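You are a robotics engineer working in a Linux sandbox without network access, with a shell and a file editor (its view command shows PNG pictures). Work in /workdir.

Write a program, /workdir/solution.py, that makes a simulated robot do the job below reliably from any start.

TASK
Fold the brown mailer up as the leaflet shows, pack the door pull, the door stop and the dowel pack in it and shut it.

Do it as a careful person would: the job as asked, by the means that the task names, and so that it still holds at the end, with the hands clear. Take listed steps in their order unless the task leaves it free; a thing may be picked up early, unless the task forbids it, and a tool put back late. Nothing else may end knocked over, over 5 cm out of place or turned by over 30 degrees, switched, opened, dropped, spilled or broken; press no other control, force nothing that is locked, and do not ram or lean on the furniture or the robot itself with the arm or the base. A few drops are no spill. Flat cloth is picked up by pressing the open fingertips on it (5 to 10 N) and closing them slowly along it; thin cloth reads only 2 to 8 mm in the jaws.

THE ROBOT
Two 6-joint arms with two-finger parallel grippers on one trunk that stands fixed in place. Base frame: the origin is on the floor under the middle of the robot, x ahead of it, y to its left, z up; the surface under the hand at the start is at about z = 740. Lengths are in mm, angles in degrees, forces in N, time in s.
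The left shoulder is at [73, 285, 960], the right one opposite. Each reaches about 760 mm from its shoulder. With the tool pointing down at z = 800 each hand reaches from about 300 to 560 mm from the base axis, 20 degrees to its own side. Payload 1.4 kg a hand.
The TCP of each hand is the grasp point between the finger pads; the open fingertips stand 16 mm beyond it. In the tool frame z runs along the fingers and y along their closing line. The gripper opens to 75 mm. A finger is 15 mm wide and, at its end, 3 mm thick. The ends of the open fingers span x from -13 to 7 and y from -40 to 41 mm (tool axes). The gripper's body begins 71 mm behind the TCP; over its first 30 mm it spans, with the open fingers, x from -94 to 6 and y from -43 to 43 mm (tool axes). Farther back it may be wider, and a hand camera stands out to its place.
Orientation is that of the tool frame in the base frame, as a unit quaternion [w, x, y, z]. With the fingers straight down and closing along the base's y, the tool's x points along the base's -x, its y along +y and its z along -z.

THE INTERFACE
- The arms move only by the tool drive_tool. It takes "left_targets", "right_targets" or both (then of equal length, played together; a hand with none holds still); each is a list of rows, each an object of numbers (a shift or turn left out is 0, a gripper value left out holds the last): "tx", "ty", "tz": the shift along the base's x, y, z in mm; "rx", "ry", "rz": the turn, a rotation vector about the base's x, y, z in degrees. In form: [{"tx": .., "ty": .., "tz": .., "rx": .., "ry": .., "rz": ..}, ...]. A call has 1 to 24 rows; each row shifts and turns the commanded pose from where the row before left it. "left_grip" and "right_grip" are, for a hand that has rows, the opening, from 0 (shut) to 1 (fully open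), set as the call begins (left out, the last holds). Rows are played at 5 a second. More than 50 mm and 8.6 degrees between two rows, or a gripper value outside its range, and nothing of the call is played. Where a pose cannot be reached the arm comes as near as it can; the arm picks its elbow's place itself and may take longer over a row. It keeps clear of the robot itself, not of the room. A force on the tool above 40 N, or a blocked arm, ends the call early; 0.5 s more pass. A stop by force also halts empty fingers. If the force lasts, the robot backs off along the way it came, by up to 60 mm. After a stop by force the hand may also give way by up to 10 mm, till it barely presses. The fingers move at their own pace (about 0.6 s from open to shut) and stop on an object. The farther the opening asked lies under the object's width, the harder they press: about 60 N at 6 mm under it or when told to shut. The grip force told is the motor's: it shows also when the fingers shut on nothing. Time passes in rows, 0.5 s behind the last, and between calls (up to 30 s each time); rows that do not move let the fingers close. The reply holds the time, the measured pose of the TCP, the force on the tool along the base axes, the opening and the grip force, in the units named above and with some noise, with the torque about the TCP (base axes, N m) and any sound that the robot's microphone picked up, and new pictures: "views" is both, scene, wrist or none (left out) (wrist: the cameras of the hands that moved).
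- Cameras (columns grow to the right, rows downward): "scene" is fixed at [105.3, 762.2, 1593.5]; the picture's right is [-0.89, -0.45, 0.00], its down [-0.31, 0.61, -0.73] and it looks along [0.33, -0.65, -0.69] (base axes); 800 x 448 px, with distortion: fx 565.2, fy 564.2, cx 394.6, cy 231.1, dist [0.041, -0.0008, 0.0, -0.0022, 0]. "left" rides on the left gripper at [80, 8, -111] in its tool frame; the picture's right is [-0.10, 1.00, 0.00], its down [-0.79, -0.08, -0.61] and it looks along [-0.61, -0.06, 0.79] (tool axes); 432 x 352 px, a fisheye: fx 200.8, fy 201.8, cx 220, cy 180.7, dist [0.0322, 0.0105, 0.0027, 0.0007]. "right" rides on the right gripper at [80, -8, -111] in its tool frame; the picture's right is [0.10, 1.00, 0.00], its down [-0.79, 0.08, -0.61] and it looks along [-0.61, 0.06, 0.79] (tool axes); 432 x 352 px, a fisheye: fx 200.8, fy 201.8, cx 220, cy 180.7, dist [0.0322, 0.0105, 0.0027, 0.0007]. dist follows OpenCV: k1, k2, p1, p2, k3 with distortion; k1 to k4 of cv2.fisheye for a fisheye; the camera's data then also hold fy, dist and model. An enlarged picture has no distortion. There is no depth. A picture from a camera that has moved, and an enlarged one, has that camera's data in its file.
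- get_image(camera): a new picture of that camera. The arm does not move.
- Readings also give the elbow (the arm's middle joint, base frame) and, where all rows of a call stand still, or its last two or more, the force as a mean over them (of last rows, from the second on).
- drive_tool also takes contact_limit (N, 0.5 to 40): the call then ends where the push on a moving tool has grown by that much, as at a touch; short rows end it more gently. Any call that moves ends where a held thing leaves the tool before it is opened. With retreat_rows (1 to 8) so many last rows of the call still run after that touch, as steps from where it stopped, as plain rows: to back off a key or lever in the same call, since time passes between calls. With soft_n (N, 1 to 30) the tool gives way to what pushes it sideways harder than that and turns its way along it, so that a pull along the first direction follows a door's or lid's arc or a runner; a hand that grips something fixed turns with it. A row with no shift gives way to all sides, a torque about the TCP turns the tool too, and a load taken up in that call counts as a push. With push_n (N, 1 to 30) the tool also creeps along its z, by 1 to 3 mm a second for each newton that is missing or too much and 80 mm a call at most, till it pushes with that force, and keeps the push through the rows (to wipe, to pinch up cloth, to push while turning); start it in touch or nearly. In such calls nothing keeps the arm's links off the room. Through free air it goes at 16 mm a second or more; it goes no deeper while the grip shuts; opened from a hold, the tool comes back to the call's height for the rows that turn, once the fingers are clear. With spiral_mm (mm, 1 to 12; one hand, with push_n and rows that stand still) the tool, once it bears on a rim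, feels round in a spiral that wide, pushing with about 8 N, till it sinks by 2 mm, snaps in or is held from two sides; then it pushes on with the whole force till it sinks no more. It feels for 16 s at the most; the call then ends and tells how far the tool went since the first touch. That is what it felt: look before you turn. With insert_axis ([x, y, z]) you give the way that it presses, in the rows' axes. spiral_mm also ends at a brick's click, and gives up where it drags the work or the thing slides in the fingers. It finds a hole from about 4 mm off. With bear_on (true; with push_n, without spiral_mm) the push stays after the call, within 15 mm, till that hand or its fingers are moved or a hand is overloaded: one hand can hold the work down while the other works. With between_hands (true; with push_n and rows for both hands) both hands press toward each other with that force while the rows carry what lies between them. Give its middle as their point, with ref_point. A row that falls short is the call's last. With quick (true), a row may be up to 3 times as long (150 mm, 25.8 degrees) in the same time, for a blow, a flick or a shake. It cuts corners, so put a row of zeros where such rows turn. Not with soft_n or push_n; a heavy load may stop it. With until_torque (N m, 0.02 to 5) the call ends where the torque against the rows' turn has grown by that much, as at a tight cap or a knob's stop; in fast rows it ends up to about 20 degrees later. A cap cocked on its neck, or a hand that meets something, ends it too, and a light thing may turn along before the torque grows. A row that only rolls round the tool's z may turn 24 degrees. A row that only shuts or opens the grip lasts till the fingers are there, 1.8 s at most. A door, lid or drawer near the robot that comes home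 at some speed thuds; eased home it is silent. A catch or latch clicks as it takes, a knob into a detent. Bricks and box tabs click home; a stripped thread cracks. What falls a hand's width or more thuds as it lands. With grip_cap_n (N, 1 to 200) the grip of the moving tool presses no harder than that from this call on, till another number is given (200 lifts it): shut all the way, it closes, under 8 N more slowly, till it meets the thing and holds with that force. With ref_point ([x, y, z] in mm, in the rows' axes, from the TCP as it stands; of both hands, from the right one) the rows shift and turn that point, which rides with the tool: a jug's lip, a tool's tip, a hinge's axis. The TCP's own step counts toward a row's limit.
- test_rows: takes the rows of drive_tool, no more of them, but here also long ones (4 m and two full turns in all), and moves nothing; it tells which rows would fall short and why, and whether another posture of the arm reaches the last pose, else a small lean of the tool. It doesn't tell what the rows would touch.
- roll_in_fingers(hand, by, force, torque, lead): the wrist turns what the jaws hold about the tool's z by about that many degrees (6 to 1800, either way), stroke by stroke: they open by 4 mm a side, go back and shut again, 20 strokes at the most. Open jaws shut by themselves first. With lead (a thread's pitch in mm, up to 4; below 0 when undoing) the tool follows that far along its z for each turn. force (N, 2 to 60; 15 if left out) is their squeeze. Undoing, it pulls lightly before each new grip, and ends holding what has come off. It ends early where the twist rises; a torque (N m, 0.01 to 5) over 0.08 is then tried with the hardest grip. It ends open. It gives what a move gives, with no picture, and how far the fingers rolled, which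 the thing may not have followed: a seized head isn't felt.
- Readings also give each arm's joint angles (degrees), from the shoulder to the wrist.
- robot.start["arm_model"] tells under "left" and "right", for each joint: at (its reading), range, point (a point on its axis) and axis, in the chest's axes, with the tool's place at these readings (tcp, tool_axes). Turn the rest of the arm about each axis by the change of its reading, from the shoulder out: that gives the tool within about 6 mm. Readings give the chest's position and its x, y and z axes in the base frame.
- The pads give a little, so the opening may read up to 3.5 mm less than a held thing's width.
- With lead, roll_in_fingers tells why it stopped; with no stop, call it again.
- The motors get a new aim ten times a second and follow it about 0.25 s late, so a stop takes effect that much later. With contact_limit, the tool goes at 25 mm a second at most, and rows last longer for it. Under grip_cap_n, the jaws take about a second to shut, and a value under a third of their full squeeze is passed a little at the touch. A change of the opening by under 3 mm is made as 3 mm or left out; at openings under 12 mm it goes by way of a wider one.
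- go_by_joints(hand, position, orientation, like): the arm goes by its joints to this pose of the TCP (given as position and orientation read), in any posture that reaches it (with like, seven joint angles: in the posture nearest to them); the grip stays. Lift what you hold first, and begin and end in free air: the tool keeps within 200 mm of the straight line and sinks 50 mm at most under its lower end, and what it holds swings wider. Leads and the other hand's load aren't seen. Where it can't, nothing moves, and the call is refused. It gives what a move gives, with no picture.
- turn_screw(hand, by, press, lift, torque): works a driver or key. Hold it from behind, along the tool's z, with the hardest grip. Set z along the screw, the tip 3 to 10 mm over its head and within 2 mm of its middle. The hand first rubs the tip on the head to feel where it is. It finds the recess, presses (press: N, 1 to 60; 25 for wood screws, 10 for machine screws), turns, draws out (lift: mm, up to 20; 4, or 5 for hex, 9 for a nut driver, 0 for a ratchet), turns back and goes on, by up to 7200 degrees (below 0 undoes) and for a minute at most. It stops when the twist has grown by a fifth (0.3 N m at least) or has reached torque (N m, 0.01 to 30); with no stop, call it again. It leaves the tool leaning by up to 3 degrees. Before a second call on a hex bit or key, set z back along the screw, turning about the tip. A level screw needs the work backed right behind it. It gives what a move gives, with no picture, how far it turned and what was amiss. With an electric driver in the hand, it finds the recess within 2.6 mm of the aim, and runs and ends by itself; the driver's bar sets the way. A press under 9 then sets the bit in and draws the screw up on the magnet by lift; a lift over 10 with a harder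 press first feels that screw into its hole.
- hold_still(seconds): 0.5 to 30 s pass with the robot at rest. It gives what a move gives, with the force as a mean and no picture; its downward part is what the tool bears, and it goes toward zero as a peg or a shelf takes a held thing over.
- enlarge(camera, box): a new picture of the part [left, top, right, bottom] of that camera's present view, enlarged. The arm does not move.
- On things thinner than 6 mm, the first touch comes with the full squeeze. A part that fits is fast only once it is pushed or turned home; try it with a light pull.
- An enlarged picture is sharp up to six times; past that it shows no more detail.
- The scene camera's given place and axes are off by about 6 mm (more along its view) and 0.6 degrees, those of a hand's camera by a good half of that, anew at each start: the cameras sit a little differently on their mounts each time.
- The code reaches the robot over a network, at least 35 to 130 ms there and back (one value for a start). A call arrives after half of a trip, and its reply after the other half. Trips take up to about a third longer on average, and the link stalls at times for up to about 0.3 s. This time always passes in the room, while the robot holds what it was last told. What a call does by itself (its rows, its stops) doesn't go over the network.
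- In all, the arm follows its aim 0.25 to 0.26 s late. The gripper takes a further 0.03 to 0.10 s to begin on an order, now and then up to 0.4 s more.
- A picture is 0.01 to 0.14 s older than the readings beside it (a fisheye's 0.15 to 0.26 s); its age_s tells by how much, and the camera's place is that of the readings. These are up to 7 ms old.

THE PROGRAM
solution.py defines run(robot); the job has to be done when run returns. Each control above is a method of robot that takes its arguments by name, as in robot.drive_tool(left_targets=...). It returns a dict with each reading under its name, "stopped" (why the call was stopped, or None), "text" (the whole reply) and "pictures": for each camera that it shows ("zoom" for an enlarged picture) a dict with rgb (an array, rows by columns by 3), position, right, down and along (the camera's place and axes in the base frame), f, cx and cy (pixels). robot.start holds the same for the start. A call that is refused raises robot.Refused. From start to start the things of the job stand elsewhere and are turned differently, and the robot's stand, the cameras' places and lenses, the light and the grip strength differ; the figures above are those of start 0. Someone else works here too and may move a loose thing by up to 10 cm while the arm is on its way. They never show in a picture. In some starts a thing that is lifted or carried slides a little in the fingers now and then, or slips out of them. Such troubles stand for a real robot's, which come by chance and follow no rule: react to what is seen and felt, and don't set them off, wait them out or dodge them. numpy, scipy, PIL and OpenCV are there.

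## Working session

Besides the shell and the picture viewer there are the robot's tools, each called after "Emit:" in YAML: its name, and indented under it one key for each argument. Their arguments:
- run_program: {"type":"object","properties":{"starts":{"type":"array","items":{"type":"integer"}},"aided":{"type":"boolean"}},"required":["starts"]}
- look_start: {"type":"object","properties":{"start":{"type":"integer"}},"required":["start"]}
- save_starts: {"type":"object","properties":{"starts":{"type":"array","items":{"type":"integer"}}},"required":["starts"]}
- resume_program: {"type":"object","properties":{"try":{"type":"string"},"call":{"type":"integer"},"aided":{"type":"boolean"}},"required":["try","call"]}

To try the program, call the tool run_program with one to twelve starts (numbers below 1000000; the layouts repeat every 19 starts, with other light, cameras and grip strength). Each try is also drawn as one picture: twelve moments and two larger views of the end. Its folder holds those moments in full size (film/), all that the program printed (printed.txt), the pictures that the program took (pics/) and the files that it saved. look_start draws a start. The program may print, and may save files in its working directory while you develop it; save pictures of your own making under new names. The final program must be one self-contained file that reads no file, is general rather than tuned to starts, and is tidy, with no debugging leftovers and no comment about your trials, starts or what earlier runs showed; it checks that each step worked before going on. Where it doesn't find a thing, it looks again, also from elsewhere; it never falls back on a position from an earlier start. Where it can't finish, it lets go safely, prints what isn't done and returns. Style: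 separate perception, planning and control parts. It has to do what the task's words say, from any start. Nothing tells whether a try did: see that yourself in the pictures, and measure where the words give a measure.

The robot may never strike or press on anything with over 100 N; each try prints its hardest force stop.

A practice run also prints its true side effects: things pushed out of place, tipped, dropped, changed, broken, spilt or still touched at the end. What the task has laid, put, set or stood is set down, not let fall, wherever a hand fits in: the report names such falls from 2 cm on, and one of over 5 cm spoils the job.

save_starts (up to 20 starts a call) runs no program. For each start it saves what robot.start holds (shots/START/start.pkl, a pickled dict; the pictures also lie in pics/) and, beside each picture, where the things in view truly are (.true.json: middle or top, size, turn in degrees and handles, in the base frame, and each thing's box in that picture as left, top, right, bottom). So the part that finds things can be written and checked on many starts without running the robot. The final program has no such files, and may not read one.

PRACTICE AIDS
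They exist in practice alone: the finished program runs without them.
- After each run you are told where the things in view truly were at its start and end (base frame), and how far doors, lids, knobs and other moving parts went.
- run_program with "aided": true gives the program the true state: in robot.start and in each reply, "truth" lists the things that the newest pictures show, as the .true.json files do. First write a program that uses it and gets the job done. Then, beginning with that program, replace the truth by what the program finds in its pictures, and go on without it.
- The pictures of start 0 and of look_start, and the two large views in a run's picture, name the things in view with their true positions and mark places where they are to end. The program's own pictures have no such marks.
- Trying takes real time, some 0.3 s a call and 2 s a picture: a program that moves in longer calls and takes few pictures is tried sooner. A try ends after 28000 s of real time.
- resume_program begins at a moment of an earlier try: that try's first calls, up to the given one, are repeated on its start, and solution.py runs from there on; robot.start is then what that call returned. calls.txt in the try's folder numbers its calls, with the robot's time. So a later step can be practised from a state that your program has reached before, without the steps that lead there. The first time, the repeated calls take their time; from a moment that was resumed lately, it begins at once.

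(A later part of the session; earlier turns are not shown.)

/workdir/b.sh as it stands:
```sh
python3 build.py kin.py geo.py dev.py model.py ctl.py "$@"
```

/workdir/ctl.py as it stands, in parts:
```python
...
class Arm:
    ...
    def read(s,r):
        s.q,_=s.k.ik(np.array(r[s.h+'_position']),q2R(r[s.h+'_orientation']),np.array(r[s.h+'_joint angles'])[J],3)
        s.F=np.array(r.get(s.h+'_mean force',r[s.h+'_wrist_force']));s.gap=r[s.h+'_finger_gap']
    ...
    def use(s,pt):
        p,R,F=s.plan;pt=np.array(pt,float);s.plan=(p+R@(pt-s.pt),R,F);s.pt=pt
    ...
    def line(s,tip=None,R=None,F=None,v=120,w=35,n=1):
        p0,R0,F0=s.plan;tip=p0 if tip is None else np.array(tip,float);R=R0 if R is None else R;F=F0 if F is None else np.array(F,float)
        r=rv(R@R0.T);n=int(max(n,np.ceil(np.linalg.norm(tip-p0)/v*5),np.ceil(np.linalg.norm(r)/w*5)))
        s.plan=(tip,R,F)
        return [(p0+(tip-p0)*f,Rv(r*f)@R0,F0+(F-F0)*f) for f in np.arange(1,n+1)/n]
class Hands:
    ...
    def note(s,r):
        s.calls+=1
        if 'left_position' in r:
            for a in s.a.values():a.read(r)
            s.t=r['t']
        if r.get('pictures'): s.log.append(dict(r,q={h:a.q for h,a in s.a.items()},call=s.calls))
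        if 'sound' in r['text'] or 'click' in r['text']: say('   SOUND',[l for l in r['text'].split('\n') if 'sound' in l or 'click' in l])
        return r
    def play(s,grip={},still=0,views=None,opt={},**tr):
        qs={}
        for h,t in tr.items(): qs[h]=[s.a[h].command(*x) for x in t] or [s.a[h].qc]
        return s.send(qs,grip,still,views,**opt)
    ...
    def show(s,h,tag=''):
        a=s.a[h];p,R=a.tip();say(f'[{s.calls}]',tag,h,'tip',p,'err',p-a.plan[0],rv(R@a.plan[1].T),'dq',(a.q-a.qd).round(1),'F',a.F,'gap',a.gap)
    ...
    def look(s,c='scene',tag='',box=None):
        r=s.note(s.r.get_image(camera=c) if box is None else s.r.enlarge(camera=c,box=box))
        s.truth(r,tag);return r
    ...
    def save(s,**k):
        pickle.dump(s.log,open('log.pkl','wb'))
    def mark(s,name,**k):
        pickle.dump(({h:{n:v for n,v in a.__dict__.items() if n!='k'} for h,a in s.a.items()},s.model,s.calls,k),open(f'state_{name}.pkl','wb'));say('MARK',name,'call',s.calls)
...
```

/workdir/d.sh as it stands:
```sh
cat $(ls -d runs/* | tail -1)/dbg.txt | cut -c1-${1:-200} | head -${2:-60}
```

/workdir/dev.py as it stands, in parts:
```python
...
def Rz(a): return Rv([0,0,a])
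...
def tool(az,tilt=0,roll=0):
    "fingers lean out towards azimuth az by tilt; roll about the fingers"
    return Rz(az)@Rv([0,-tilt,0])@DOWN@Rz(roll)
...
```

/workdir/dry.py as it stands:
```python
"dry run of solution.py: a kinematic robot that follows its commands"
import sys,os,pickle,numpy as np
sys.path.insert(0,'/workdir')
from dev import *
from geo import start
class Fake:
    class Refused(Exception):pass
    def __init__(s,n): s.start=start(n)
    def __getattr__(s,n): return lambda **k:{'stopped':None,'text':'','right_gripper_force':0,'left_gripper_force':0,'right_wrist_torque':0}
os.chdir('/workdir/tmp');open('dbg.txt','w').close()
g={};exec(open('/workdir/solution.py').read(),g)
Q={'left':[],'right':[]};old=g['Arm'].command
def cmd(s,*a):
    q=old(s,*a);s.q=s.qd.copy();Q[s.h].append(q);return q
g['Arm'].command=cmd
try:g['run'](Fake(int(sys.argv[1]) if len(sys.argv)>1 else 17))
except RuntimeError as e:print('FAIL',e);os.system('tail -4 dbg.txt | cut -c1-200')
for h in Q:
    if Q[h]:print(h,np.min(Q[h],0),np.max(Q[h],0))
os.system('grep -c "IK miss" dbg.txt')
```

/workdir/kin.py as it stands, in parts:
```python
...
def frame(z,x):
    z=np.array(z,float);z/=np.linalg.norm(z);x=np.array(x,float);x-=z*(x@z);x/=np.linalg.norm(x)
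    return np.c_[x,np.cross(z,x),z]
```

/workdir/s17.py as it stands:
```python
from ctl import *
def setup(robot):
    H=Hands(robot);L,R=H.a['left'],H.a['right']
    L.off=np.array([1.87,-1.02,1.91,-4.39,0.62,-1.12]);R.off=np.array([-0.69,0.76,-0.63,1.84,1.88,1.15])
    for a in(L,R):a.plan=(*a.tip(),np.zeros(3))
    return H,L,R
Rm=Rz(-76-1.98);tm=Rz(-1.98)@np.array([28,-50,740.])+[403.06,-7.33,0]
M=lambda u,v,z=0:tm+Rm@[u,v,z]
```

```bash
cd /workdir; sh d.sh 200
```

```text
[8]  right tip [ 374.6 -133.3  739.3] err [-3.2 -2.7 -3.7] [-1.1  0.3  0.8] dq [ 0.3  0.4  0.6 -0.2  0.9  0. ] F [-4.4 -0.3 18.5] gap 69.1
[9]  TRUTH [([427.0, -51.0, 741.0], -76.0, 0)] front=33.6
[12] released TRUTH [([427.0, -51.0, 742.0], -76.0, 0)] front=9.4
[14]  left tip [434.8  17.5 742.7] err [-4.3  2.1 -2.3] [ 0.7  0.4 -0.3] dq [ 0.2 -0.1  0.6  0.2  0.3 -0.1] F [ 0.8  0.5 19.9] gap 0.0
[14]  right tip [ 297.8 -173.4  744.8] err [-2.5 -0.7 -1.2] [-0.2  0.3 -0.4] dq [0.2 0.1 0.1 0.3 0.2 0.6] F [ 0.1 -0.2  1.3] gap 75.0
[15]  right tip [ 318.3 -167.9  745.7] err [ 0.4  1.  -0.3] [-0.1  0.1  0.3] dq [ 0.1  0.2 -0.3  0.2 -0.1 -0.2] F [-4.6 -1.5  0.9] gap 75.0
[16]  TRUTH [([427.0, -51.0, 741.0], -76.0, 0)] front=11.1
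MARK under call 16
[17] 30 right tip [ 329.7 -166.9  770.7] err [2.6 0.1 1.1] [-0.1 -0.5  0. ] dq [-0.1  0.  -0.1 -0.3  0.3 -0.3] F [-2.  -0.7 -4.6] gap 75.0
[18]  TRUTH [([429.0, -51.0, 742.0], -76.0, 0)] front=30.6
[19] 60 right tip [ 368.6 -152.4  802.9] err [15.2  8.9 10.5] [ 1.3 -3.2  0.1] dq [ 0.1 -0.3 -1.2 -2.   0.8 -0.4] F [-2.2 -0.8  0.2] gap 75.0
[20]  TRUTH [([434.0, -52.0, 741.0], -73.0, 0)] front=11.5
[21] back right tip [ 317.7 -171.1  753.7] err [-3.2 -2.9 -3.2] [-0.6  0.5 -0.1] dq [ 0.   0.5  0.3 -0.   0.1  0. ] F [ 0.7 -0.2  1.4] gap 75.0
[22]  TRUTH [([434.0, -52.0, 741.0], -73.0, 0)] front=11.5
[23] 90 right tip [ 392.9 -148.3  808.6] err [14.6  7.7  7.4] [ 1.3 -3.3  0.2] dq [ 0.1  0.  -0.5 -3.1  0.6 -0.5] F [-2.4 -1.1  0.1] gap 75.0
[24]  TRUTH [([434.0, -52.0, 741.0], -73.0, 0)] front=11.5
[25] back right tip [ 331.1 -166.9  773.6] err [-0.7 -1.  -2.2] [-0.1  0.2 -0.2] dq [-0.   0.4  0.1 -0.3  0.1  0.2] F [ 0.4 -0.2  1.4] gap 75.0
[26]  TRUTH [([434.0, -52.0, 741.0], -73.0, 0)] front=11.5
[27] 120 right tip [ 422.9 -141.   800.1] err [11.7  8.   5.1] [ 1.4 -2.4  0.4] dq [ 0.1  0.2 -0.6 -2.4 -0.  -0.3] F [-2.3 -0.8  0.6] gap 75.0
[28]  TRUTH [([434.0, -52.0, 741.0], -73.0, 0)] front=11.5
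[29] back right tip [ 348.8 -163.4  789.7] err [ 0.9 -0.9  0.4] [ 0.1 -0.3 -0.2] dq [-0.2 -0.1  0.2 -0.3  0.1 -0. ] F [ 1.9  0.6 -0.9] gap 75.0
[30]  TRUTH [([434.0, -52.0, 741.0], -73.0, 0)] front=11.5
[31] 150 right tip [ 434.7 -141.   774.9] err [ 2.1  3.5 -0.9] [ 0.7 -0.5  0.6] dq [ 0.1  0.2  0.2 -1.2 -0.6 -0.3] F [-2.5 -0.9  1.1] gap 75.0
[32]  TRUTH [([434.0, -52.0, 741.0], -73.0, 0)] front=11.5
[33] back right tip [ 364.9 -158.9  798.8] err [0.4 0.1 0.7] [ 0.1 -0.1 -0.3] dq [ 0.  -0.  -0.1  0.1  0.2  0.3] F [ 2.   0.8 -0.6] gap 75.0
[34]  TRUTH [([434.0, -52.0, 741.0], -73.0, 0)] front=11.5
[35] 175 right tip [ 445.8 -137.1  754.7] err [3.1 5.3 6. ] [ 1.1 -0.6  0.5] dq [ 0.1 -0.8 -0.3 -0.  -0.8 -0. ] F [-5.3 -3.1  6.2] gap 74.8
[36]  TRUTH [([434.0, -52.0, 741.0], -73.0, 0)] front=11.5
[37] back right tip [ 380.7 -155.3  802. ] err [1.2 0.5 0.5] [ 0.2  0.  -0. ] dq [-0.2  0.  -0.2  0.1 -0.3 -0. ] F [ 2.4  0.8 -0.8] gap 75.0
[38]  TRUTH [([434.0, -52.0, 741.0], -73.0, 0)] front=11.5
[39]  TRUTH [([434.0, -52.0, 741.0], -73.0, 0)] front=11.5
```

```bash
cd /workdir; cat > e10.py <<'EOF'
def run(robot):
    H,L,R=setup(robot)
    def Rt(a,s=1):
        t=np.radians(a);return frame(Rm@[0,-np.sin(t),-np.cos(t)],Rm@[s,0,0])
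    sl=np.sign(Rt(0,-1)[:,1]@Rm[:,1]);L.use([0,sl*37.5,16])
    sg=np.sign(Rt(0)[:,1]@Rm[:,1]);R.use([0,-sg*37.5,16])
    U=-80;V=-64;UB=85;Rp=Rz(15)@Rt(-35)
    H.play(left=L.line(M(U,V,60),Rt(-2.3,-1)),right=R.line([290,-260,860],Rp),grip={'left':1,'right':1})
    H.play(left=L.line(M(U,V,12),v=60)+L.line(M(U,V,3),v=20)+L.line(F=[0,0,-20],n=4),right=R.line(M(UB,-160,60))+R.line(M(UB,-160,12),v=60),still=1);H.show('left')
    H.play(left=L.line(n=6),grip={'left':.8},opt=dict(grip_cap_n=16),still=1);H.show('left')
    L.use([0,sl*L.gap/2,16]);L.plan=(M(U,V,3),)+L.plan[1:]
    H.play(left=L.line(R=Rt(27,-1),w=20));H.show('left');H.look('right')
    def P(a,r=52):
        t=np.radians(a);d=np.array([0,-np.cos(t),np.sin(t)]);n=np.array([0,np.sin(t),np.cos(t)])
        return M(UB,-64,1.5)+Rm@(d*r-n*np.interp(a,[25,55],[12,2])),d,n
    H.play(right=R.line(P(25)[0],v=40),still=1);H.show('right');H.look('right')
    H.play(left=L.line(n=2),grip={'left':1},still=1);H.look('right')
    H.mark('under')
    a0=25
    for top in(45,60,80,100,115):
        tr=[]
        for a in range(a0,top+1,5):
            p,d,n=P(a);tr+=R.line(p,F=Rm@n*3)
        H.play(right=tr,still=2);H.show('right',top);H.look('right')
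        tr=[];a0=max(25,int(top*.6-15))
        if top==45:a0=45;continue
        for a in range(top,a0-1,-10):
            tr+=R.line(P(a)[0],F=[0,0,0])
        H.play(right=tr+R.line(P(a0)[0]-P(a0)[2]@Rm.T*3),still=2);H.show('right','back');H.look('right')
    H.look('scene')
    H.save()
EOF
sh b.sh s17.py e10.py; python3 dry.py
```

```text
0
left [ 35.6  22.2  57.   43.4  68.5 -39.8] [52.  72.2 89.8 69.4 92.2 27.1]
right [ 17.9 -35.8  88.2 -29.9  82.  -99.6] [ 43.1  17.  164.4  81.2 100.8  20.3]
```

Emit:
run_program:
  starts: [17]
  aided: true

```text
start 17: the program crashed; ended at 36 s after 20 calls; force stops 0; side effects: fittings is still touched; picture: runs/021_start17/film.png
truly, at the start (base frame, mm): brown mailer middle [428.0, -50.0, 741.0], turned -76.0 degrees; door pull middle [460.0, 273.0, 748.0], turned -46.0 degrees; brown mailer inside top [432.0, -50.0, 743.0], turned -76.0 degrees; door stop middle [317.0, -288.0, 748.0], turned 139.0 degrees; dowel pack middle [668.0, -311.0, 748.0], turned 138.0 degrees; brown mailer left front ear middle [300.0, 56.0, 741.0], turned to -0.0 degrees (shut 90.0, open 0.0); brown mailer left wall top middle [385.0, 129.0, 741.0], turned to 0.0 degrees (shut 90.0, open 0.0); brown mailer left outer wall middle [394.0, 90.0, 741.0], turned to 0.0 degrees (shut 90.0, open 0.0); brown mailer left inner wall middle [375.0, 167.0, 741.0], turned to 0.0 degrees (shut 90.0, open 0.0); brown mailer front wall middle [331.0, -74.0, 741.0], turned to 0.0 degrees (shut 90.0, open 0.0); brown mailer left back ear middle [493.0, 103.0, 741.0], turned to 0.0 degrees (shut 90.0, open 0.0); brown mailer right front ear middle [363.0, -204.0, 741.0], turned to -0.0 degrees (shut 90.0, open 0.0); brown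 mailer back wall middle [526.0, -27.0, 741.0], turned to -0.0 degrees (shut 90.0, open 0.0); brown mailer right outer wall middle [462.0, -191.0, 741.0], turned to 0.0 degrees (shut 90.0, open 0.0); brown mailer right wall top middle [472.0, -230.0, 741.0], turned to 0.0 degrees (shut 90.0, open 0.0); brown mailer left lid wing middle [593.0, 118.0, 741.0], turned to 0.0 degrees (shut 90.0, open 0.0)
truly, at the end (base frame, mm): brown mailer middle [431.0, -48.0, 742.0], turned -77.0 degrees; door pull middle [460.0, 273.0, 748.0], turned -46.0 degrees; brown mailer inside top [435.0, -47.0, 743.0], turned -77.0 degrees; door stop middle [317.0, -288.0, 748.0], turned 139.0 degrees; dowel pack middle [668.0, -311.0, 748.0], turned 138.0 degrees; brown mailer left front ear middle [304.0, 59.0, 745.0], turned to 0.0 degrees (shut 90.0, open 0.0); brown mailer front wall middle [334.0, -71.0, 745.0], turned to 5.6 degrees (shut 90.0, open 0.0); brown mailer left outer wall middle [397.0, 93.0, 742.0], turned to 0.1 degrees (shut 90.0, open 0.0); brown mailer right outer wall middle [465.0, -189.0, 742.0], turned to 0.0 degrees (shut 90.0, open 0.0); brown mailer right front ear middle [366.0, -201.0, 745.0], turned to -0.0 degrees (shut 90.0, open 0.0); brown mailer left wall top middle [388.0, 132.0, 742.0], turned to -0.0 degrees (shut 90.0, open 0.0); brown mailer right wall top middle [474.0, -228.0, 742.0], turned to -0.0 degrees (shut 90.0, open 0.0); brown mailer left inner wall middle [379.0, 170.0, 742.0], turned to -0.0 degrees (shut 90.0, open 0.0); brown mailer right back ear middle [559.0, -155.0, 742.0], turned to 0.0 degrees (shut 90.0, open 0.0); brown mailer right inner wall middle [483.0, -266.0, 742.0], turned to -0.0 degrees (shut 90.0, open 0.0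); brown mailer back wall middle [529.0, -25.0, 742.0], turned to -0.0 degrees (shut 90.0, open 0.0)
truly, parts that move: brown mailer left front ear turns from 90 (shut) to 0 (open) degrees: -0 at the start, -0 to -0 on the way, 0 at the end; brown mailer left wall top turns from 90 (shut) to 0 (open) degrees: 0 at the start, 0 to 0 on the way, -0 at the end; brown mailer left outer wall turns from 90 (shut) to 0 (open) degrees: 0 at the start, 0 to 0.1 on the way, 0.1 at the end; brown mailer left inner wall turns from 90 (shut) to 0 (open) degrees: 0 at the start, 0 to 0 on the way, -0 at the end; brown mailer front wall turns from 90 (shut) to 0 (open) degrees: 0 at the start, 0 to 5.6 on the way, 5.6 at the end; brown mailer left back ear turns from 90 (shut) to 0 (open) degrees: 0 at the start, 0 to 0 on the way, 0 at the end; brown mailer right front ear turns from 90 (shut) to 0 (open) degrees: -0 at the start, -0 to -0 on the way, -0 at the end; brown mailer back wall turns from 90 (shut) to 0 (open) degrees: -0 at the start, -0.1 to -0 on the way, -0 at the end
Traceback (most recent call last):
  File "solution.py", line 293, in run
    H.play(right=tr,still=2);H.show('right',top);H.look('right')
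    ~~~~~~^^^^^^^^^^^^^^^^^^
  File "solution.py", line 220, in play
    return s.send(qs,grip,still,views,**opt)
           ~~~~~~^^^^^^^^^^^^^^^^^^^^^^^^^^^
  File "solution.py", line 235, in send
    say('   STOP',r['stopped'],[l for l in r['text'].split('\n') if 'short' in l]);s.save();raise RuntimeError('stop')
                                                                                            ^^^^^^^^^^^^^^^^^^^^^^^^^^
RuntimeError: stop
```

```bash
cd /workdir; sh d.sh 200
```

```text
[2]  left tip [348.2   4.5 742.1] err [-1.9 -2.2 -0.9] [-0.2  0.6 -0.3] dq [ 0.1  0.2 -0.4  0.3 -0.6 -0.1] F [ 1.8 -1.2 23.3] gap 74.7
[3]  left tip [348.2   4.3 742.1] err [-1.9 -2.3 -0.9] [-0.2  0.6 -0.3] dq [ 0.1  0.3 -0.4  0.3 -0.6 -0.2] F [ 0.9 -0.6 23.7] gap 73.6
[4]  left tip [354.4   3.3 740.3] err [ 4.4 -3.4 -2.7] [-0.8 -0.4  0. ] dq [-0.2  0.7 -1.  -0.5 -0.3 -0.3] F [-1.7  0.9 20.3] gap 60.6
[5]  TRUTH [([429.0, -50.0, 742.0], -76.0, 0)] front=4.7
[6]  right tip [ 327.8 -166.   752.4] err [-5.6 -0.4 -0.2] [-0.   0.7  0.9] dq [ 0.2 -0.8  0.7  0.7 -0.7 -0.3] F [-9.7 -6.   8.1] gap 74.7
[7]  TRUTH [([429.0, -50.0, 742.0], -76.0, 0)] front=4.8
[9]  TRUTH [([431.0, -48.0, 742.0], -77.0, 0)] front=5.6
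MARK under call 9
[10] 45 right tip [ 368.3 -147.   795.5] err [23.5 16.2 21. ] [ 2.4 -4.8  1.5] dq [-0.  -1.3 -1.9 -2.3 -0.3 -1.7] F [-1.9 -0.5 -1.5] gap 75.0
[11]  TRUTH [([431.0, -48.0, 742.0], -77.0, 0)] front=5.6
[12] 60 right tip [ 382.1 -145.5  806.6] err [24.8 15.  21.1] [ 2.9 -5.6  0.5] dq [-0.  -0.9 -1.4 -4.   0.3 -0.9] F [-0.2  0.4 -2.2] gap 75.0
[13]  TRUTH [([431.0, -48.0, 742.0], -77.0, 0)] front=5.6
[14] back right tip [ 345.4 -160.7  759.6] err [13.3  5.1  9.7] [ 2.  -2.8 -1.6] dq [-0.4 -0.7 -0.5 -2.2  0.8  0.9] F [ 0.8 -2.1  5.1] gap 75.0
[15]  TRUTH [([431.0, -48.0, 742.0], -77.0, 0)] front=5.6
[16] 80 right tip [ 395.5 -146.2  809. ] err [21.9 10.8 16.6] [ 1.9 -5.3  0.3] dq [ 0.1 -0.4 -0.8 -4.3  0.9 -1. ] F [-2.2 -0.9  0.3] gap 75.0
[17]  TRUTH [([431.0, -48.0, 742.0], -77.0, 0)] front=5.6
[18] back right tip [ 340.7 -164.4  762.9] err [5.5 0.8 3.4] [ 0.8 -1.2 -0.6] dq [-0.4 -0.2  0.  -1.2  0.1  0.1] F [ 0.8 -0.9  3.3] gap 75.0
[19]  TRUTH [([431.0, -48.0, 742.0], -77.0, 0)] front=5.6
   STOP None ['right hand out of reach, approached as far as the arm can: row 14 (row 14: the arm would meet the other arm; short by 4.0 mm and 0.0 degrees)']
```

```bash
cd /workdir; python3 - <<'EOF'
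t=open('e10.py').read()
t=t.replace("L.use([0,sl*37.5,16])","L.use([0,0,16])").replace("V=-64;","V=-66;").replace("M(U,V,60),Rt(-2.3,-1)","M(U,V-37.5,60),Rt(-3.5,-1)").replace("L.line(M(U,V,12),v=60)+L.line(M(U,V,3),v=20)","L.line(M(U,V-37.5,12),v=60)+L.line(M(U,V-37.5,1.5),v=20)")
t=t.replace("H.play(left=L.line(R=Rt(27,-1),w=20));H.show('left');H.look('right')","H.play(left=L.line(R=Rt(27,-1),w=20));H.show('left');H.look('right')\n    if L.gap<64:return")
t=t.replace("UB=85","UB=100").replace("Rz(15)@Rt(-35)","Rz(20)@Rt(-35)")
open('e10.py','w').write(t)
EOF
sh b.sh s17.py e10.py; python3 dry.py
```

```text
0
left [ 35.3  22.   57.7  40.8  68.5 -39.6] [52.7 71.8 90.7 69.3 93.3 26.8]
right [  15.2  -36.4   88.1  -31.9   77.6 -106. ] [ 37.3  15.6 167.3  81.2  99.8  20.3]
```

Emit:
run_program:
  starts: [17]
  aided: true

```text
start 17: the program ran to its end; ended at 13 s after 5 calls; force stops 0; side effects: fittings front is still touched; picture: runs/022_start17/film.png
truly, at the start (base frame, mm): brown mailer middle [428.0, -50.0, 741.0], turned -76.0 degrees; door pull middle [460.0, 273.0, 748.0], turned -46.0 degrees; brown mailer inside top [432.0, -50.0, 743.0], turned -76.0 degrees; door stop middle [317.0, -288.0, 748.0], turned 139.0 degrees; dowel pack middle [668.0, -311.0, 748.0], turned 138.0 degrees; brown mailer left front ear middle [300.0, 56.0, 741.0], turned to -0.0 degrees (shut 90.0, open 0.0); brown mailer left wall top middle [385.0, 129.0, 741.0], turned to 0.0 degrees (shut 90.0, open 0.0); brown mailer left outer wall middle [394.0, 90.0, 741.0], turned to 0.0 degrees (shut 90.0, open 0.0); brown mailer left inner wall middle [375.0, 167.0, 741.0], turned to 0.0 degrees (shut 90.0, open 0.0); brown mailer front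 wall middle [331.0, -74.0, 741.0], turned to 0.0 degrees (shut 90.0, open 0.0); brown mailer left back ear middle [493.0, 103.0, 741.0], turned to 0.0 degrees (shut 90.0, open 0.0); brown mailer right front ear middle [363.0, -204.0, 741.0], turned to -0.0 degrees (shut 90.0, open 0.0); brown mailer back wall middle [526.0, -27.0, 741.0], turned to -0.0 degrees (shut 90.0, open 0.0); brown mailer right outer wall middle [462.0, -191.0, 741.0], turned to 0.0 degrees (shut 90.0, open 0.0); brown mailer right wall top middle [472.0, -230.0, 741.0], turned to 0.0 degrees (shut 90.0, open 0.0); brown mailer left lid wing middle [593.0, 118.0, 741.0], turned to 0.0 degrees (shut 90.0, open 0.0)
truly, at the end (base frame, mm): brown mailer middle [427.0, -51.0, 742.0], turned -76.0 degrees; door pull middle [460.0, 273.0, 748.0], turned -46.0 degrees; brown mailer inside top [431.0, -50.0, 743.0], turned -76.0 degrees; door stop middle [317.0, -288.0, 748.0], turned 139.0 degrees; dowel pack middle [668.0, -311.0, 748.0], turned 138.0 degrees; brown mailer left front ear middle [299.0, 55.0, 742.0], turned to 0.2 degrees (shut 90.0, open 0.0); brown mailer right front ear middle [362.0, -205.0, 742.0], turned to 0.3 degrees (shut 90.0, open 0.0); brown mailer front wall middle [329.0, -75.0, 741.0], turned to 0.0 degrees (shut 90.0, open 0.0); brown mailer left outer wall middle [392.0, 90.0, 742.0], turned to 0.3 degrees (shut 90.0, open 0.0); brown mailer left wall top middle [383.0, 129.0, 742.0], turned to 0.0 degrees (shut 90.0, open 0.0); brown mailer right outer wall middle [461.0, -192.0, 742.0], turned to 0.1 degrees (shut 90.0, open 0.0); brown mailer right wall top middle [471.0, -231.0, 742.0], turned to 0.0 degrees (shut 90.0, open 0.0); brown mailer left inner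 wall middle [373.0, 167.0, 742.0], turned to 0.0 degrees (shut 90.0, open 0.0); brown mailer right inner wall middle [480.0, -269.0, 742.0], turned to 0.1 degrees (shut 90.0, open 0.0); brown mailer left back ear middle [491.0, 103.0, 742.0], turned to 1.3 degrees (shut 90.0, open 0.0); brown mailer back wall middle [525.0, -27.0, 742.0], turned to 0.2 degrees (shut 90.0, open 0.0)
truly, parts that move: brown mailer left front ear turns from 90 (shut) to 0 (open) degrees: -0 at the start, -0 to 0.2 on the way, 0.2 at the end; brown mailer left wall top turns from 90 (shut) to 0 (open) degrees: 0 at the start, 0 to 0 on the way, 0 at the end; brown mailer left outer wall turns from 90 (shut) to 0 (open) degrees: 0 at the start, 0 to 0.3 on the way, 0.3 at the end; brown mailer left inner wall turns from 90 (shut) to 0 (open) degrees: 0 at the start, 0 to 0 on the way, 0 at the end; brown mailer front wall turns from 90 (shut) to 0 (open) degrees: 0 at the start, 0 to 0 on the way, 0 at the end; brown mailer left back ear turns from 90 (shut) to 0 (open) degrees: 0 at the start, 0 to 1.3 on the way, 1.3 at the end; brown mailer right front ear turns from 90 (shut) to 0 (open) degrees: -0 at the start, -0 to 0.3 on the way, 0.3 at the end; brown mailer back wall turns from 90 (shut) to 0 (open) degrees: -0 at the start, -0 to 0.2 on the way, 0.2 at the end
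```

```bash
cd /workdir; sh d.sh 200
```

```text
[2]  left tip [309.8  -3.8 741.8] err [-1.7 -2.2  0.3] [-0.3  0.6 -0.2] dq [ 0.1  0.1 -0.4  0.3 -0.7 -0.1] F [ 2.3 -0.8 23.3] gap 74.5
[3]  left tip [305.8  -4.4 741. ] err [-5.7 -2.8 -0.5] [-0.4  1.1 -0.5] dq [ 0.4  0.1 -0.1  0.3 -1.1 -0.1] F [ 0.  -0.5 24.1] gap 61.5
[4]  left tip [340.7   0.3 742.2] err [-7.4 -6.  -0.8] [-0.6  1.1  0.7] dq [ 0.6  0.   0.3 -0.4 -1.5  1. ] F [-3.5  0.6 20.4] gap 59.1
[5]  TRUTH [([427.0, -51.0, 742.0], -76.0, 0)] Lbackear=1.3
```

```bash
cd /workdir; python3 - <<'EOF'
t=open('e10.py').read()
t=t.replace("L.use([0,0,16])","L.use([0,sl*37.5,16])").replace("V-37.5,1.5","V,3").replace("V-37.5","V").replace("Rt(-3.5,-1)","Rt(-5,-1)").replace("V=-66;","V=-65;")
open('e10.py','w').write(t)
EOF
sh b.sh s17.py e10.py; python3 dry.py
```

```text
0
left [ 35.7  22.1  57.3  41.5  68.5 -39.7] [53.1 72.  91.8 69.2 94.7 27.2]
right [  15.2  -36.4   88.1  -31.9   77.6 -106. ] [ 37.3  15.6 167.3  81.2  99.8  20.3]
```

Emit:
run_program:
  starts: [17]
  aided: true

```text
start 17: the program ran to its end; ended at 13 s after 5 calls; force stops 0; side effects: fittings front is still touched; picture: runs/023_start17/film.png
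truly, at the start (base frame, mm): brown mailer middle [428.0, -50.0, 741.0], turned -76.0 degrees; door pull middle [460.0, 273.0, 748.0], turned -46.0 degrees; brown mailer inside top [432.0, -50.0, 743.0], turned -76.0 degrees; door stop middle [317.0, -288.0, 748.0], turned 139.0 degrees; dowel pack middle [668.0, -311.0, 748.0], turned 138.0 degrees; brown mailer left front ear middle [300.0, 56.0, 741.0], turned to -0.0 degrees (shut 90.0, open 0.0); brown mailer left wall top middle [385.0, 129.0, 741.0], turned to 0.0 degrees (shut 90.0, open 0.0); brown mailer left outer wall middle [394.0, 90.0, 741.0], turned to 0.0 degrees (shut 90.0, open 0.0); brown mailer left inner wall middle [375.0, 167.0, 741.0], turned to 0.0 degrees (shut 90.0, open 0.0); brown mailer front wall middle [331.0, -74.0, 741.0], turned to 0.0 degrees (shut 90.0, open 0.0); brown mailer left back ear middle [493.0, 103.0, 741.0], turned to 0.0 degrees (shut 90.0, open 0.0); brown mailer right front ear middle [363.0, -204.0, 741.0], turned to -0.0 degrees (shut 90.0, open 0.0); brown mailer back wall middle [526.0, -27.0, 741.0], turned to -0.0 degrees (shut 90.0, open 0.0); brown mailer right outer wall middle [462.0, -191.0, 741.0], turned to 0.0 degrees (shut 90.0, open 0.0); brown mailer right wall top middle [472.0, -230.0, 741.0], turned to 0.0 degrees (shut 90.0, open 0.0); brown mailer left lid wing middle [593.0, 118.0, 741.0], turned to 0.0 degrees (shut 90.0, open 0.0)
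truly, at the end (base frame, mm): brown mailer middle [427.0, -51.0, 742.0], turned -76.0 degrees; door pull middle [460.0, 273.0, 748.0], turned -46.0 degrees; brown mailer inside top [431.0, -50.0, 743.0], turned -76.0 degrees; door stop middle [317.0, -288.0, 748.0], turned 139.0 degrees; dowel pack middle [668.0, -311.0, 748.0], turned 138.0 degrees; brown mailer left front ear middle [303.0, 57.0, 759.0], turned to 0.0 degrees (shut 90.0, open 0.0); brown mailer right front ear middle [367.0, -203.0, 759.0], turned to 0.0 degrees (shut 90.0, open 0.0); brown mailer front wall middle [334.0, -73.0, 759.0], turned to 29.4 degrees (shut 90.0, open 0.0); brown mailer left outer wall middle [393.0, 90.0, 742.0], turned to 0.0 degrees (shut 90.0, open 0.0); brown mailer left wall top middle [383.0, 129.0, 742.0], turned to -0.0 degrees (shut 90.0, open 0.0); brown mailer right outer wall middle [462.0, -191.0, 742.0], turned to 0.0 degrees (shut 90.0, open 0.0); brown mailer right wall top middle [471.0, -230.0, 742.0], turned to -0.0 degrees (shut 90.0, open 0.0); brown mailer left inner wall middle [374.0, 167.0, 742.0], turned to -0.0 degrees (shut 90.0, open 0.0); brown mailer right inner wall middle [480.0, -268.0, 742.0], turned to -0.0 degrees (shut 90.0, open 0.0); brown mailer left back ear middle [492.0, 103.0, 742.0], turned to 0.0 degrees (shut 90.0, open 0.0); brown mailer back wall middle [525.0, -27.0, 742.0], turned to -0.0 degrees (shut 90.0, open 0.0)
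truly, parts that move: brown mailer left front ear turns from 90 (shut) to 0 (open) degrees: -0 at the start, -0 to -0 on the way, 0 at the end; brown mailer left wall top turns from 90 (shut) to 0 (open) degrees: 0 at the start, 0 to 0 on the way, -0 at the end; brown mailer left outer wall turns from 90 (shut) to 0 (open) degrees: 0 at the start, 0 to 0 on the way, 0 at the end; brown mailer left inner wall turns from 90 (shut) to 0 (open) degrees: 0 at the start, 0 to 0 on the way, -0 at the end; brown mailer front wall turns from 90 (shut) to 0 (open) degrees: 0 at the start, 0 to 29.4 on the way, 29.4 at the end; brown mailer left back ear turns from 90 (shut) to 0 (open) degrees: 0 at the start, 0 to 0 on the way, 0 at the end; brown mailer right front ear turns from 90 (shut) to 0 (open) degrees: -0 at the start, -0 to -0 on the way, 0 at the end; brown mailer back wall turns from 90 (shut) to 0 (open) degrees: -0 at the start, -0 to -0 on the way, -0 at the end
```

```bash
cd /workdir; sh d.sh 200
```

```text
[2]  left tip [346.3   3.8 743.2] err [-2.8 -2.7  0.2] [-1.3  2.1 -0.6] dq [-0.5 -0.3 -0.2  0.5 -2.5 -1. ] F [ 4.6 -0.3 24.1] gap 74.4
[3]  left tip [342.3   2.3 742.1] err [-6.8 -4.1 -0.9] [-1.5  2.8 -0.8] dq [-0.2 -0.2 -0.2  0.8 -3.2 -0.9] F [ 1.8  0.3 25. ] gap 63.9
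[4]  left tip [344.2   0.2 746. ] err [-4.9 -6.2  3. ] [-0.1 -0.2 -0.7] dq [ 1.1 -0.3 -0.2  0.2 -0.   0.4] F [-4.2  0.  22.3] gap 63.8
[5]  TRUTH [([427.0, -51.0, 742.0], -76.0, 0)] front=29.3
```

```bash
cd /workdir; wc -l runs/020_start17/calls.txt; head -7 runs/020_start17/calls.txt
cat > tape.py <<'EOF'
import pickle as _pk
class Tape:
    "development only: records replies; replays the first calls of an earlier try before going live"
    def __init__(s,robot):
        s.r=robot;s.Refused=robot.Refused;s.old=[];s.n=0;s.f=open('tape.pkl','wb');s.start=robot.start
        if RESUME:
            f=open(f'/workdir/runs/{RESUME[0]}/tape.pkl','rb');s.start=_pk.load(f);s.old=[_pk.load(f) for _ in range(RESUME[1])]
        _pk.dump(s.start,s.f)
    def __getattr__(s,name):
        def call(**k):
            if s.n<len(s.old):
                n0,k0,r=s.old[s.n]
                if n0!=name: raise RuntimeError(f'tape differs at {s.n+1}: {n0} vs {name}')
            else:
                try:r=dict(getattr(s.r,name)(**k))
                except s.Refused as e:r=str(e)
            s.n+=1;_pk.dump((name,k,r),s.f);s.f.flush()
            if s.n==len(s.old): open('dbg.txt','w').write(f'--- live after call {s.n}\n')
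            if isinstance(r,str):raise s.Refused(r)
            return r
        return call
_run=run
def run(robot): _run(Tape(robot))
EOF
cat > build.py <<'EOF'
import sys,re
out='';res=None
for f in sys.argv[1:]:
    if ':' in f: res=(f.split(':')[0],int(f.split(':')[1]));continue
    t=open(f).read()
    out+=re.sub(r'^from \w+ import \*\n','',t,flags=re.M)+'\n'
open('solution.py','w').write(out+f'RESUME={res}\n'+open('tape.py').read())
EOF
sed -i "s/try:g\['run'\]/try:g['_run']/" dry.py
sed -i 's/if L.gap<64:return/if L.gap<61:return/' e10.py; sh b.sh s17.py e10.py
```

```text
39 runs/020_start17/calls.txt
1 2.8 s drive_tool
2 7.0 s drive_tool
3 8.8 s drive_tool
4 8.9 s get_image
5 10.5 s drive_tool
6 11.9 s drive_tool
7 18.7 s drive_tool
```

Emit:
run_program:
  starts: [17]
  aided: true

```text
start 17: the program crashed; ended at 39 s after 24 calls; force stops 0; side effects: fittings is still touched; picture: runs/024_start17/film.png
truly, at the start (base frame, mm): brown mailer middle [428.0, -50.0, 741.0], turned -76.0 degrees; door pull middle [460.0, 273.0, 748.0], turned -46.0 degrees; brown mailer inside top [432.0, -50.0, 743.0], turned -76.0 degrees; door stop middle [317.0, -288.0, 748.0], turned 139.0 degrees; dowel pack middle [668.0, -311.0, 748.0], turned 138.0 degrees; brown mailer left front ear middle [300.0, 56.0, 741.0], turned to -0.0 degrees (shut 90.0, open 0.0); brown mailer left wall top middle [385.0, 129.0, 741.0], turned to 0.0 degrees (shut 90.0, open 0.0); brown mailer left outer wall middle [394.0, 90.0, 741.0], turned to 0.0 degrees (shut 90.0, open 0.0); brown mailer left inner wall middle [375.0, 167.0, 741.0], turned to 0.0 degrees (shut 90.0, open 0.0); brown mailer front wall middle [331.0, -74.0, 741.0], turned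 to 0.0 degrees (shut 90.0, open 0.0); brown mailer left back ear middle [493.0, 103.0, 741.0], turned to 0.0 degrees (shut 90.0, open 0.0); brown mailer right front ear middle [363.0, -204.0, 741.0], turned to -0.0 degrees (shut 90.0, open 0.0); brown mailer back wall middle [526.0, -27.0, 741.0], turned to -0.0 degrees (shut 90.0, open 0.0); brown mailer right outer wall middle [462.0, -191.0, 741.0], turned to 0.0 degrees (shut 90.0, open 0.0); brown mailer right wall top middle [472.0, -230.0, 741.0], turned to 0.0 degrees (shut 90.0, open 0.0); brown mailer left lid wing middle [593.0, 118.0, 741.0], turned to 0.0 degrees (shut 90.0, open 0.0)
truly, at the end (base frame, mm): brown mailer middle [440.0, -36.0, 742.0], turned -69.0 degrees; door pull middle [460.0, 273.0, 748.0], turned -46.0 degrees; brown mailer inside top [444.0, -35.0, 743.0], turned -69.0 degrees; door stop middle [317.0, -288.0, 748.0], turned 139.0 degrees; dowel pack middle [668.0, -311.0, 748.0], turned 138.0 degrees; brown mailer left front ear middle [299.0, 52.0, 748.0], turned to 0.0 degrees (shut 90.0, open 0.0); brown mailer front wall middle [347.0, -73.0, 748.0], turned to 10.8 degrees (shut 90.0, open 0.0); brown mailer right front ear middle [397.0, -197.0, 748.0], turned to 0.0 degrees (shut 90.0, open 0.0); brown mailer left outer wall middle [387.0, 99.0, 742.0], turned to 0.2 degrees (shut 90.0, open 0.0); brown mailer right outer wall middle [493.0, -171.0, 742.0], turned to 0.0 degrees (shut 90.0, open 0.0); brown mailer right wall top middle [507.0, -209.0, 742.0], turned to -0.0 degrees (shut 90.0, open 0.0); brown mailer left wall top middle [372.0, 136.0, 742.0], turned to -0.0 degrees (shut 90.0, open 0.0); brown mailer right inner wall middle [522.0, -245.0, 742.0],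 turned to -0.0 degrees (shut 90.0, open 0.0); brown mailer left inner wall middle [358.0, 172.0, 742.0], turned to -0.0 degrees (shut 90.0, open 0.0); brown mailer right back ear middle [581.0, -125.0, 742.0], turned to 0.0 degrees (shut 90.0, open 0.0); brown mailer back wall middle [534.0, 0.0, 742.0], turned to -0.0 degrees (shut 90.0, open 0.0)
truly, parts that move: brown mailer left front ear turns from 90 (shut) to 0 (open) degrees: -0 at the start, -0 to -0 on the way, 0 at the end; brown mailer left wall top turns from 90 (shut) to 0 (open) degrees: 0 at the start, 0 to 0 on the way, -0 at the end; brown mailer left outer wall turns from 90 (shut) to 0 (open) degrees: 0 at the start, 0 to 0.2 on the way, 0.2 at the end; brown mailer left inner wall turns from 90 (shut) to 0 (open) degrees: 0 at the start, 0 to 0 on the way, -0 at the end; brown mailer front wall turns from 90 (shut) to 0 (open) degrees: 0 at the start, 0 to 31.1 on the way, 10.8 at the end; brown mailer left back ear turns from 90 (shut) to 0 (open) degrees: 0 at the start, 0 to 0.2 on the way, 0.2 at the end; brown mailer right front ear turns from 90 (shut) to 0 (open) degrees: -0 at the start, -0 to -0 on the way, 0 at the end; brown mailer back wall turns from 90 (shut) to 0 (open) degrees: -0 at the start, -0 to -0 on the way, -0 at the end
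Traceback (most recent call last):
  File "solution.py", line 326, in run
    def run(robot): _run(Tape(robot))
                    ~~~~^^^^^^^^^^^^^
  File "solution.py", line 294, in run
    H.play(right=tr,still=2);H.show('right',top);H.look('right')
    ~~~~~~^^^^^^^^^^^^^^^^^^
  File "solution.py", line 220, in play
    return s.send(qs,grip,still,views,**opt)
           ~~~~~~^^^^^^^^^^^^^^^^^^^^^^^^^^^
  File "solution.py", line 235, in send
    say('   STOP',r['stopped'],[l for l in r['text'].split('\n') if 'short' in l]);s.save();raise RuntimeError('stop')
                                                                                            ^^^^^^^^^^^^^^^^^^^^^^^^^^
RuntimeError: stop
```

```bash
cd /workdir; sh d.sh 200
```

```text
[2]  left tip [346.1   4.1 743. ] err [-2.9 -2.4  0. ] [-1.4  2.2 -0.5] dq [-0.6 -0.3 -0.2  0.6 -2.6 -1. ] F [ 4.5 -0.3 24. ] gap 74.4
[3]  left tip [342.    2.3 742.2] err [-7.1 -4.1 -0.8] [-1.4  2.7 -0.8] dq [-0.1 -0.3 -0.2  0.8 -3.1 -0.8] F [ 1.4  0.5 24.8] gap 63.8
[4]  left tip [343.6   0.5 746. ] err [-5.5 -6.   3. ] [ 0.  -0.1 -0.7] dq [ 1.1 -0.3 -0.1  0.2 -0.   0.4] F [-4.1  0.  22.4] gap 63.4
[5]  TRUTH [([427.0, -51.0, 742.0], -76.0, 0)] front=29.3
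[6]  right tip [ 333.  -177.7  753. ] err [-3.5  2.6  0.4] [0.8 0.2 1.5] dq [-0.1 -0.7  0.8 -0.3 -1.6 -0.8] F [-10.2  -7.7   9.3] gap 74.7
[7]  TRUTH [([430.0, -47.0, 742.0], -74.0, 0)] front=31.1
[9]  TRUTH [([433.0, -45.0, 742.0], -73.0, 0)] front=18.7
MARK under call 9
[10] 45 right tip [ 370.2 -165.8  793.6] err [22.3 12.  19.1] [ 2.1 -4.3  0.4] dq [-0.1 -1.2 -1.9 -1.7  0.  -0.7] F [-1.4 -0.5 -3.3] gap 75.0
[11]  TRUTH [([440.0, -37.0, 742.0], -69.0, 0)] front=10.8
[12] 60 right tip [ 387.4 -160.5  808.1] err [27.  14.6 22.6] [ 2.6 -6.3  0.5] dq [ 0.2 -0.8 -1.4 -4.4  0.5 -0.7] F [-0.6  0.4 -1.9] gap 75.0
[13]  TRUTH [([440.0, -37.0, 742.0], -69.0, 0)] front=10.8
[14] back right tip [ 341.4 -178.7  756.2] err [6.1 1.8 6.3] [ 1.7 -1.5 -1.1] dq [-0.5 -1.   0.3 -1.5 -0.2  0.8] F [-3.6 -6.2  9.1] gap 74.8
[15]  TRUTH [([440.0, -37.0, 742.0], -69.0, 0)] front=10.8
[16] 80 right tip [ 400.8 -161.5  809.8] err [24.  10.2 17.5] [ 1.8 -5.3  0.4] dq [-0.1 -0.2 -1.2 -4.1  0.4 -1. ] F [-2.1 -0.6  0.8] gap 75.0
[17]  TRUTH [([440.0, -36.0, 742.0], -69.0, 0)] front=10.8
[18] back right tip [ 337.8 -181.5  759.1] err [-0.5 -1.6 -0.4] [ 0.2  0.2 -0.9] dq [-0.2 -0.   0.1  0.   0.1  0.7] F [-0.8 -2.9  4.1] gap 74.8
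[19]  TRUTH [([440.0, -36.0, 742.0], -69.0, 0)] front=10.8
[20] 100 right tip [ 413.1 -160.6  806.7] err [20.4  7.7 13.5] [ 1.6 -4.5  0.4] dq [-0.3 -0.  -0.9 -3.8  0.1 -0.9] F [-2.1 -0.4  0.5] gap 75.0
[21]  TRUTH [([440.0, -36.0, 742.0], -69.0, 0)] front=10.8
[22] back right tip [ 344.4 -180.6  768.6] err [-1.5 -2.4 -3.8] [-0.5  0.4 -0.2] dq [-0.1  0.8  0.2 -0.4  0.2 -0.1] F [ 0.2 -0.6  1.3] gap 75.0
[23]  TRUTH [([440.0, -36.0, 742.0], -69.0, 0)] front=10.8
   STOP None ['right hand out of reach, approached as far as the arm can: row 16 (row 16: the arm would meet the other arm; short by 6.0 mm and 1.0 degrees)']
```

```bash
cd /workdir; cat > e11.py <<'EOF'
def run(robot):
    H,L,R=setup(robot)
    def Rt(a):
        t=np.radians(a);return frame(Rm@[np.sin(t),0,-np.cos(t)],Rm@[0,-1,0])
    sg=-np.sign(Rt(0)[:,1]@Rm[:,0]);R.use([0,sg*37.5,16])
    U=188;V=0
    H.play(right=R.line(M(U,V,60),Rt(-5)),left=L.line([200,420,950],tool(40,0,0)),grip={'right':1})
    H.play(right=R.line(M(U,V,12),v=60)+R.line(M(U,V,3),v=20)+R.line(F=[0,0,-22],n=4),still=1);H.show('right')
    H.play(right=R.line(n=6),grip={'right':.86},opt=dict(grip_cap_n=14),still=1);H.show('right')
    R.use([0,sg*R.gap/2,16]);R.plan=(M(U,V,3),)+R.plan[1:]
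    for a in(30,60):
        H.play(right=R.line(R=Rt(a),w=20));H.show('right');H.look('right')
    H.play(right=R.line(n=2),grip={'right':1},still=1);H.look('right')
    H.note(robot.hold_still(seconds=10));H.look('right')
    H.play(right=R.line(F=[0,0,0],n=3)+R.line(M(U,V,60)),still=1);H.look('right');H.look('scene')
EOF
sh b.sh s17.py e11.py; python3 dry.py
```

```text
0
left [-42.7 -13.   94.6  70.   88.1  -0. ] [ 30.2  13.5 118.7  78.4  90.1  33.3]
right [  2.2  12.1  57.6  40.2  82.5 -12.5] [ 26.7  77.4  90.6  80.5 146.1  30.2]
```

Emit:
run_program:
  starts: [17]
  aided: true

```text
start 17: the program ran to its end; ended at 33 s after 14 calls; force stops 0; side effects: none; picture: runs/025_start17/film.png
truly, at the start (base frame, mm): brown mailer middle [428.0, -50.0, 741.0], turned -76.0 degrees; door pull middle [460.0, 273.0, 748.0], turned -46.0 degrees; brown mailer inside top [432.0, -50.0, 743.0], turned -76.0 degrees; door stop middle [317.0, -288.0, 748.0], turned 139.0 degrees; dowel pack middle [668.0, -311.0, 748.0], turned 138.0 degrees; brown mailer left front ear middle [300.0, 56.0, 741.0], turned to -0.0 degrees (shut 90.0, open 0.0); brown mailer left wall top middle [385.0, 129.0, 741.0], turned to 0.0 degrees (shut 90.0, open 0.0); brown mailer left outer wall middle [394.0, 90.0, 741.0], turned to 0.0 degrees (shut 90.0, open 0.0); brown mailer left inner wall middle [375.0, 167.0, 741.0], turned to 0.0 degrees (shut 90.0, open 0.0); brown mailer front wall middle [331.0, -74.0, 741.0], turned to 0.0 degrees (shut 90.0, open 0.0); brown mailer left back ear middle [493.0, 103.0, 741.0], turned to 0.0 degrees (shut 90.0, open 0.0); brown mailer right front ear middle [363.0, -204.0, 741.0], turned to -0.0 degrees (shut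 90.0, open 0.0); brown mailer back wall middle [526.0, -27.0, 741.0], turned to -0.0 degrees (shut 90.0, open 0.0); brown mailer right outer wall middle [462.0, -191.0, 741.0], turned to 0.0 degrees (shut 90.0, open 0.0); brown mailer right wall top middle [472.0, -230.0, 741.0], turned to 0.0 degrees (shut 90.0, open 0.0); brown mailer left lid wing middle [593.0, 118.0, 741.0], turned to 0.0 degrees (shut 90.0, open 0.0)
truly, at the end (base frame, mm): brown mailer middle [428.0, -53.0, 742.0], turned -76.0 degrees; door pull middle [460.0, 273.0, 748.0], turned -46.0 degrees; brown mailer inside top [432.0, -52.0, 743.0], turned -76.0 degrees; door stop middle [317.0, -288.0, 748.0], turned 139.0 degrees; dowel pack middle [668.0, -311.0, 748.0], turned 138.0 degrees; brown mailer right inner wall middle [479.0, -267.0, 758.0], turned to 27.4 degrees (shut 90.0, open 0.0); brown mailer right wall top middle [471.0, -232.0, 742.0], turned to -0.3 degrees (shut 90.0, open 0.0); brown mailer right outer wall middle [462.0, -193.0, 742.0], turned to 0.0 degrees (shut 90.0, open 0.0); brown mailer right back ear middle [556.0, -159.0, 742.0], turned to 0.0 degrees (shut 90.0, open 0.0); brown mailer right front ear middle [363.0, -206.0, 742.0], turned to 0.0 degrees (shut 90.0, open 0.0); brown mailer right lid wing middle [651.0, -127.0, 742.0], turned to 0.0 degrees (shut 90.0, open 0.0); brown mailer back wall middle [526.0, -29.0, 742.0], turned to -0.0 degrees (shut 90.0, open 0.0); brown mailer front wall middle [330.0, -76.0, 742.0], turned to 0.0 degrees (shut 90.0, open 0.0); brown mailer lid middle [622.0, -6.0, 742.0], turned to 0.0 degrees (shut 90.0, open 0.0); brown mailer left outer wall middle [394.0, 88.0, 742.0], turned to 0.0 degrees (shut 90.0, open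 0.0); brown mailer left back ear middle [493.0, 101.0, 742.0], turned to 0.0 degrees (shut 90.0, open 0.0)
truly, parts that move: brown mailer left front ear turns from 90 (shut) to 0 (open) degrees: -0 at the start, -0 to -0 on the way, -0 at the end; brown mailer left wall top turns from 90 (shut) to 0 (open) degrees: 0 at the start, 0 to 0 on the way, 0 at the end; brown mailer left outer wall turns from 90 (shut) to 0 (open) degrees: 0 at the start, 0 to 0 on the way, 0 at the end; brown mailer left inner wall turns from 90 (shut) to 0 (open) degrees: 0 at the start, 0 to 0 on the way, 0 at the end; brown mailer front wall turns from 90 (shut) to 0 (open) degrees: 0 at the start, 0 to 0 on the way, 0 at the end; brown mailer left back ear turns from 90 (shut) to 0 (open) degrees: 0 at the start, 0 to 0 on the way, 0 at the end; brown mailer right front ear turns from 90 (shut) to 0 (open) degrees: -0 at the start, -0 to -0 on the way, 0 at the end; brown mailer back wall turns from 90 (shut) to 0 (open) degrees: -0 at the start, -0 to -0 on the way, -0 at the end
```

```bash
cd /workdir; sh d.sh 200
```

```text
[2]  right tip [ 469.8 -245.6  736.4] err [ 1.4 -3.5 -6.6] [-3.  -0.6  0.8] dq [ 0.8  0.4  0.3 -1.2  3.   0.1] F [ 0.1  5.4 21.3] gap 74.4
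[3]  right tip [ 470.4 -246.9  736.2] err [ 1.9 -4.8 -6.8] [-3.1 -0.7  0.7] dq [ 0.7  0.4  0.3 -1.3  3.1  0. ] F [-1.1  2.8 23.2] gap 69.1
[4]  right tip [ 470.2 -242.9  737.4] err [ 1.7 -0.8 -5.6] [1.  0.6 0.6] dq [-0.5  0.9 -0.5 -0.7 -1.1 -1.3] F [-0.2 -2.1 19.9] gap 67.8
[5]  TRUTH [([428.0, -53.0, 742.0], -76.0, 0)] Rinner=31.2
[6]  right tip [ 469.5 -241.   736.3] err [ 1.1  1.1 -6.7] [1.1 0.4 0. ] dq [-0.2  0.4 -0.  -1.5 -1.  -1.3] F [ 0.1 -3.3 21.8] gap 66.9
[7]  TRUTH [([428.0, -53.0, 742.0], -76.0, 0)] Rinner=61.1
[9]  TRUTH [([428.0, -53.0, 742.0], -76.0, 0)] Rinner=27.4 Rwalltop=-0.4
[11]  TRUTH [([428.0, -53.0, 742.0], -76.0, 0)] Rinner=27.4 Rwalltop=-0.4
[13]  TRUTH [([428.0, -53.0, 742.0], -76.0, 0)] Rinner=27.4
[14]  TRUTH [([428.0, -53.0, 742.0], -76.0, 0)] Rinner=27.4
```

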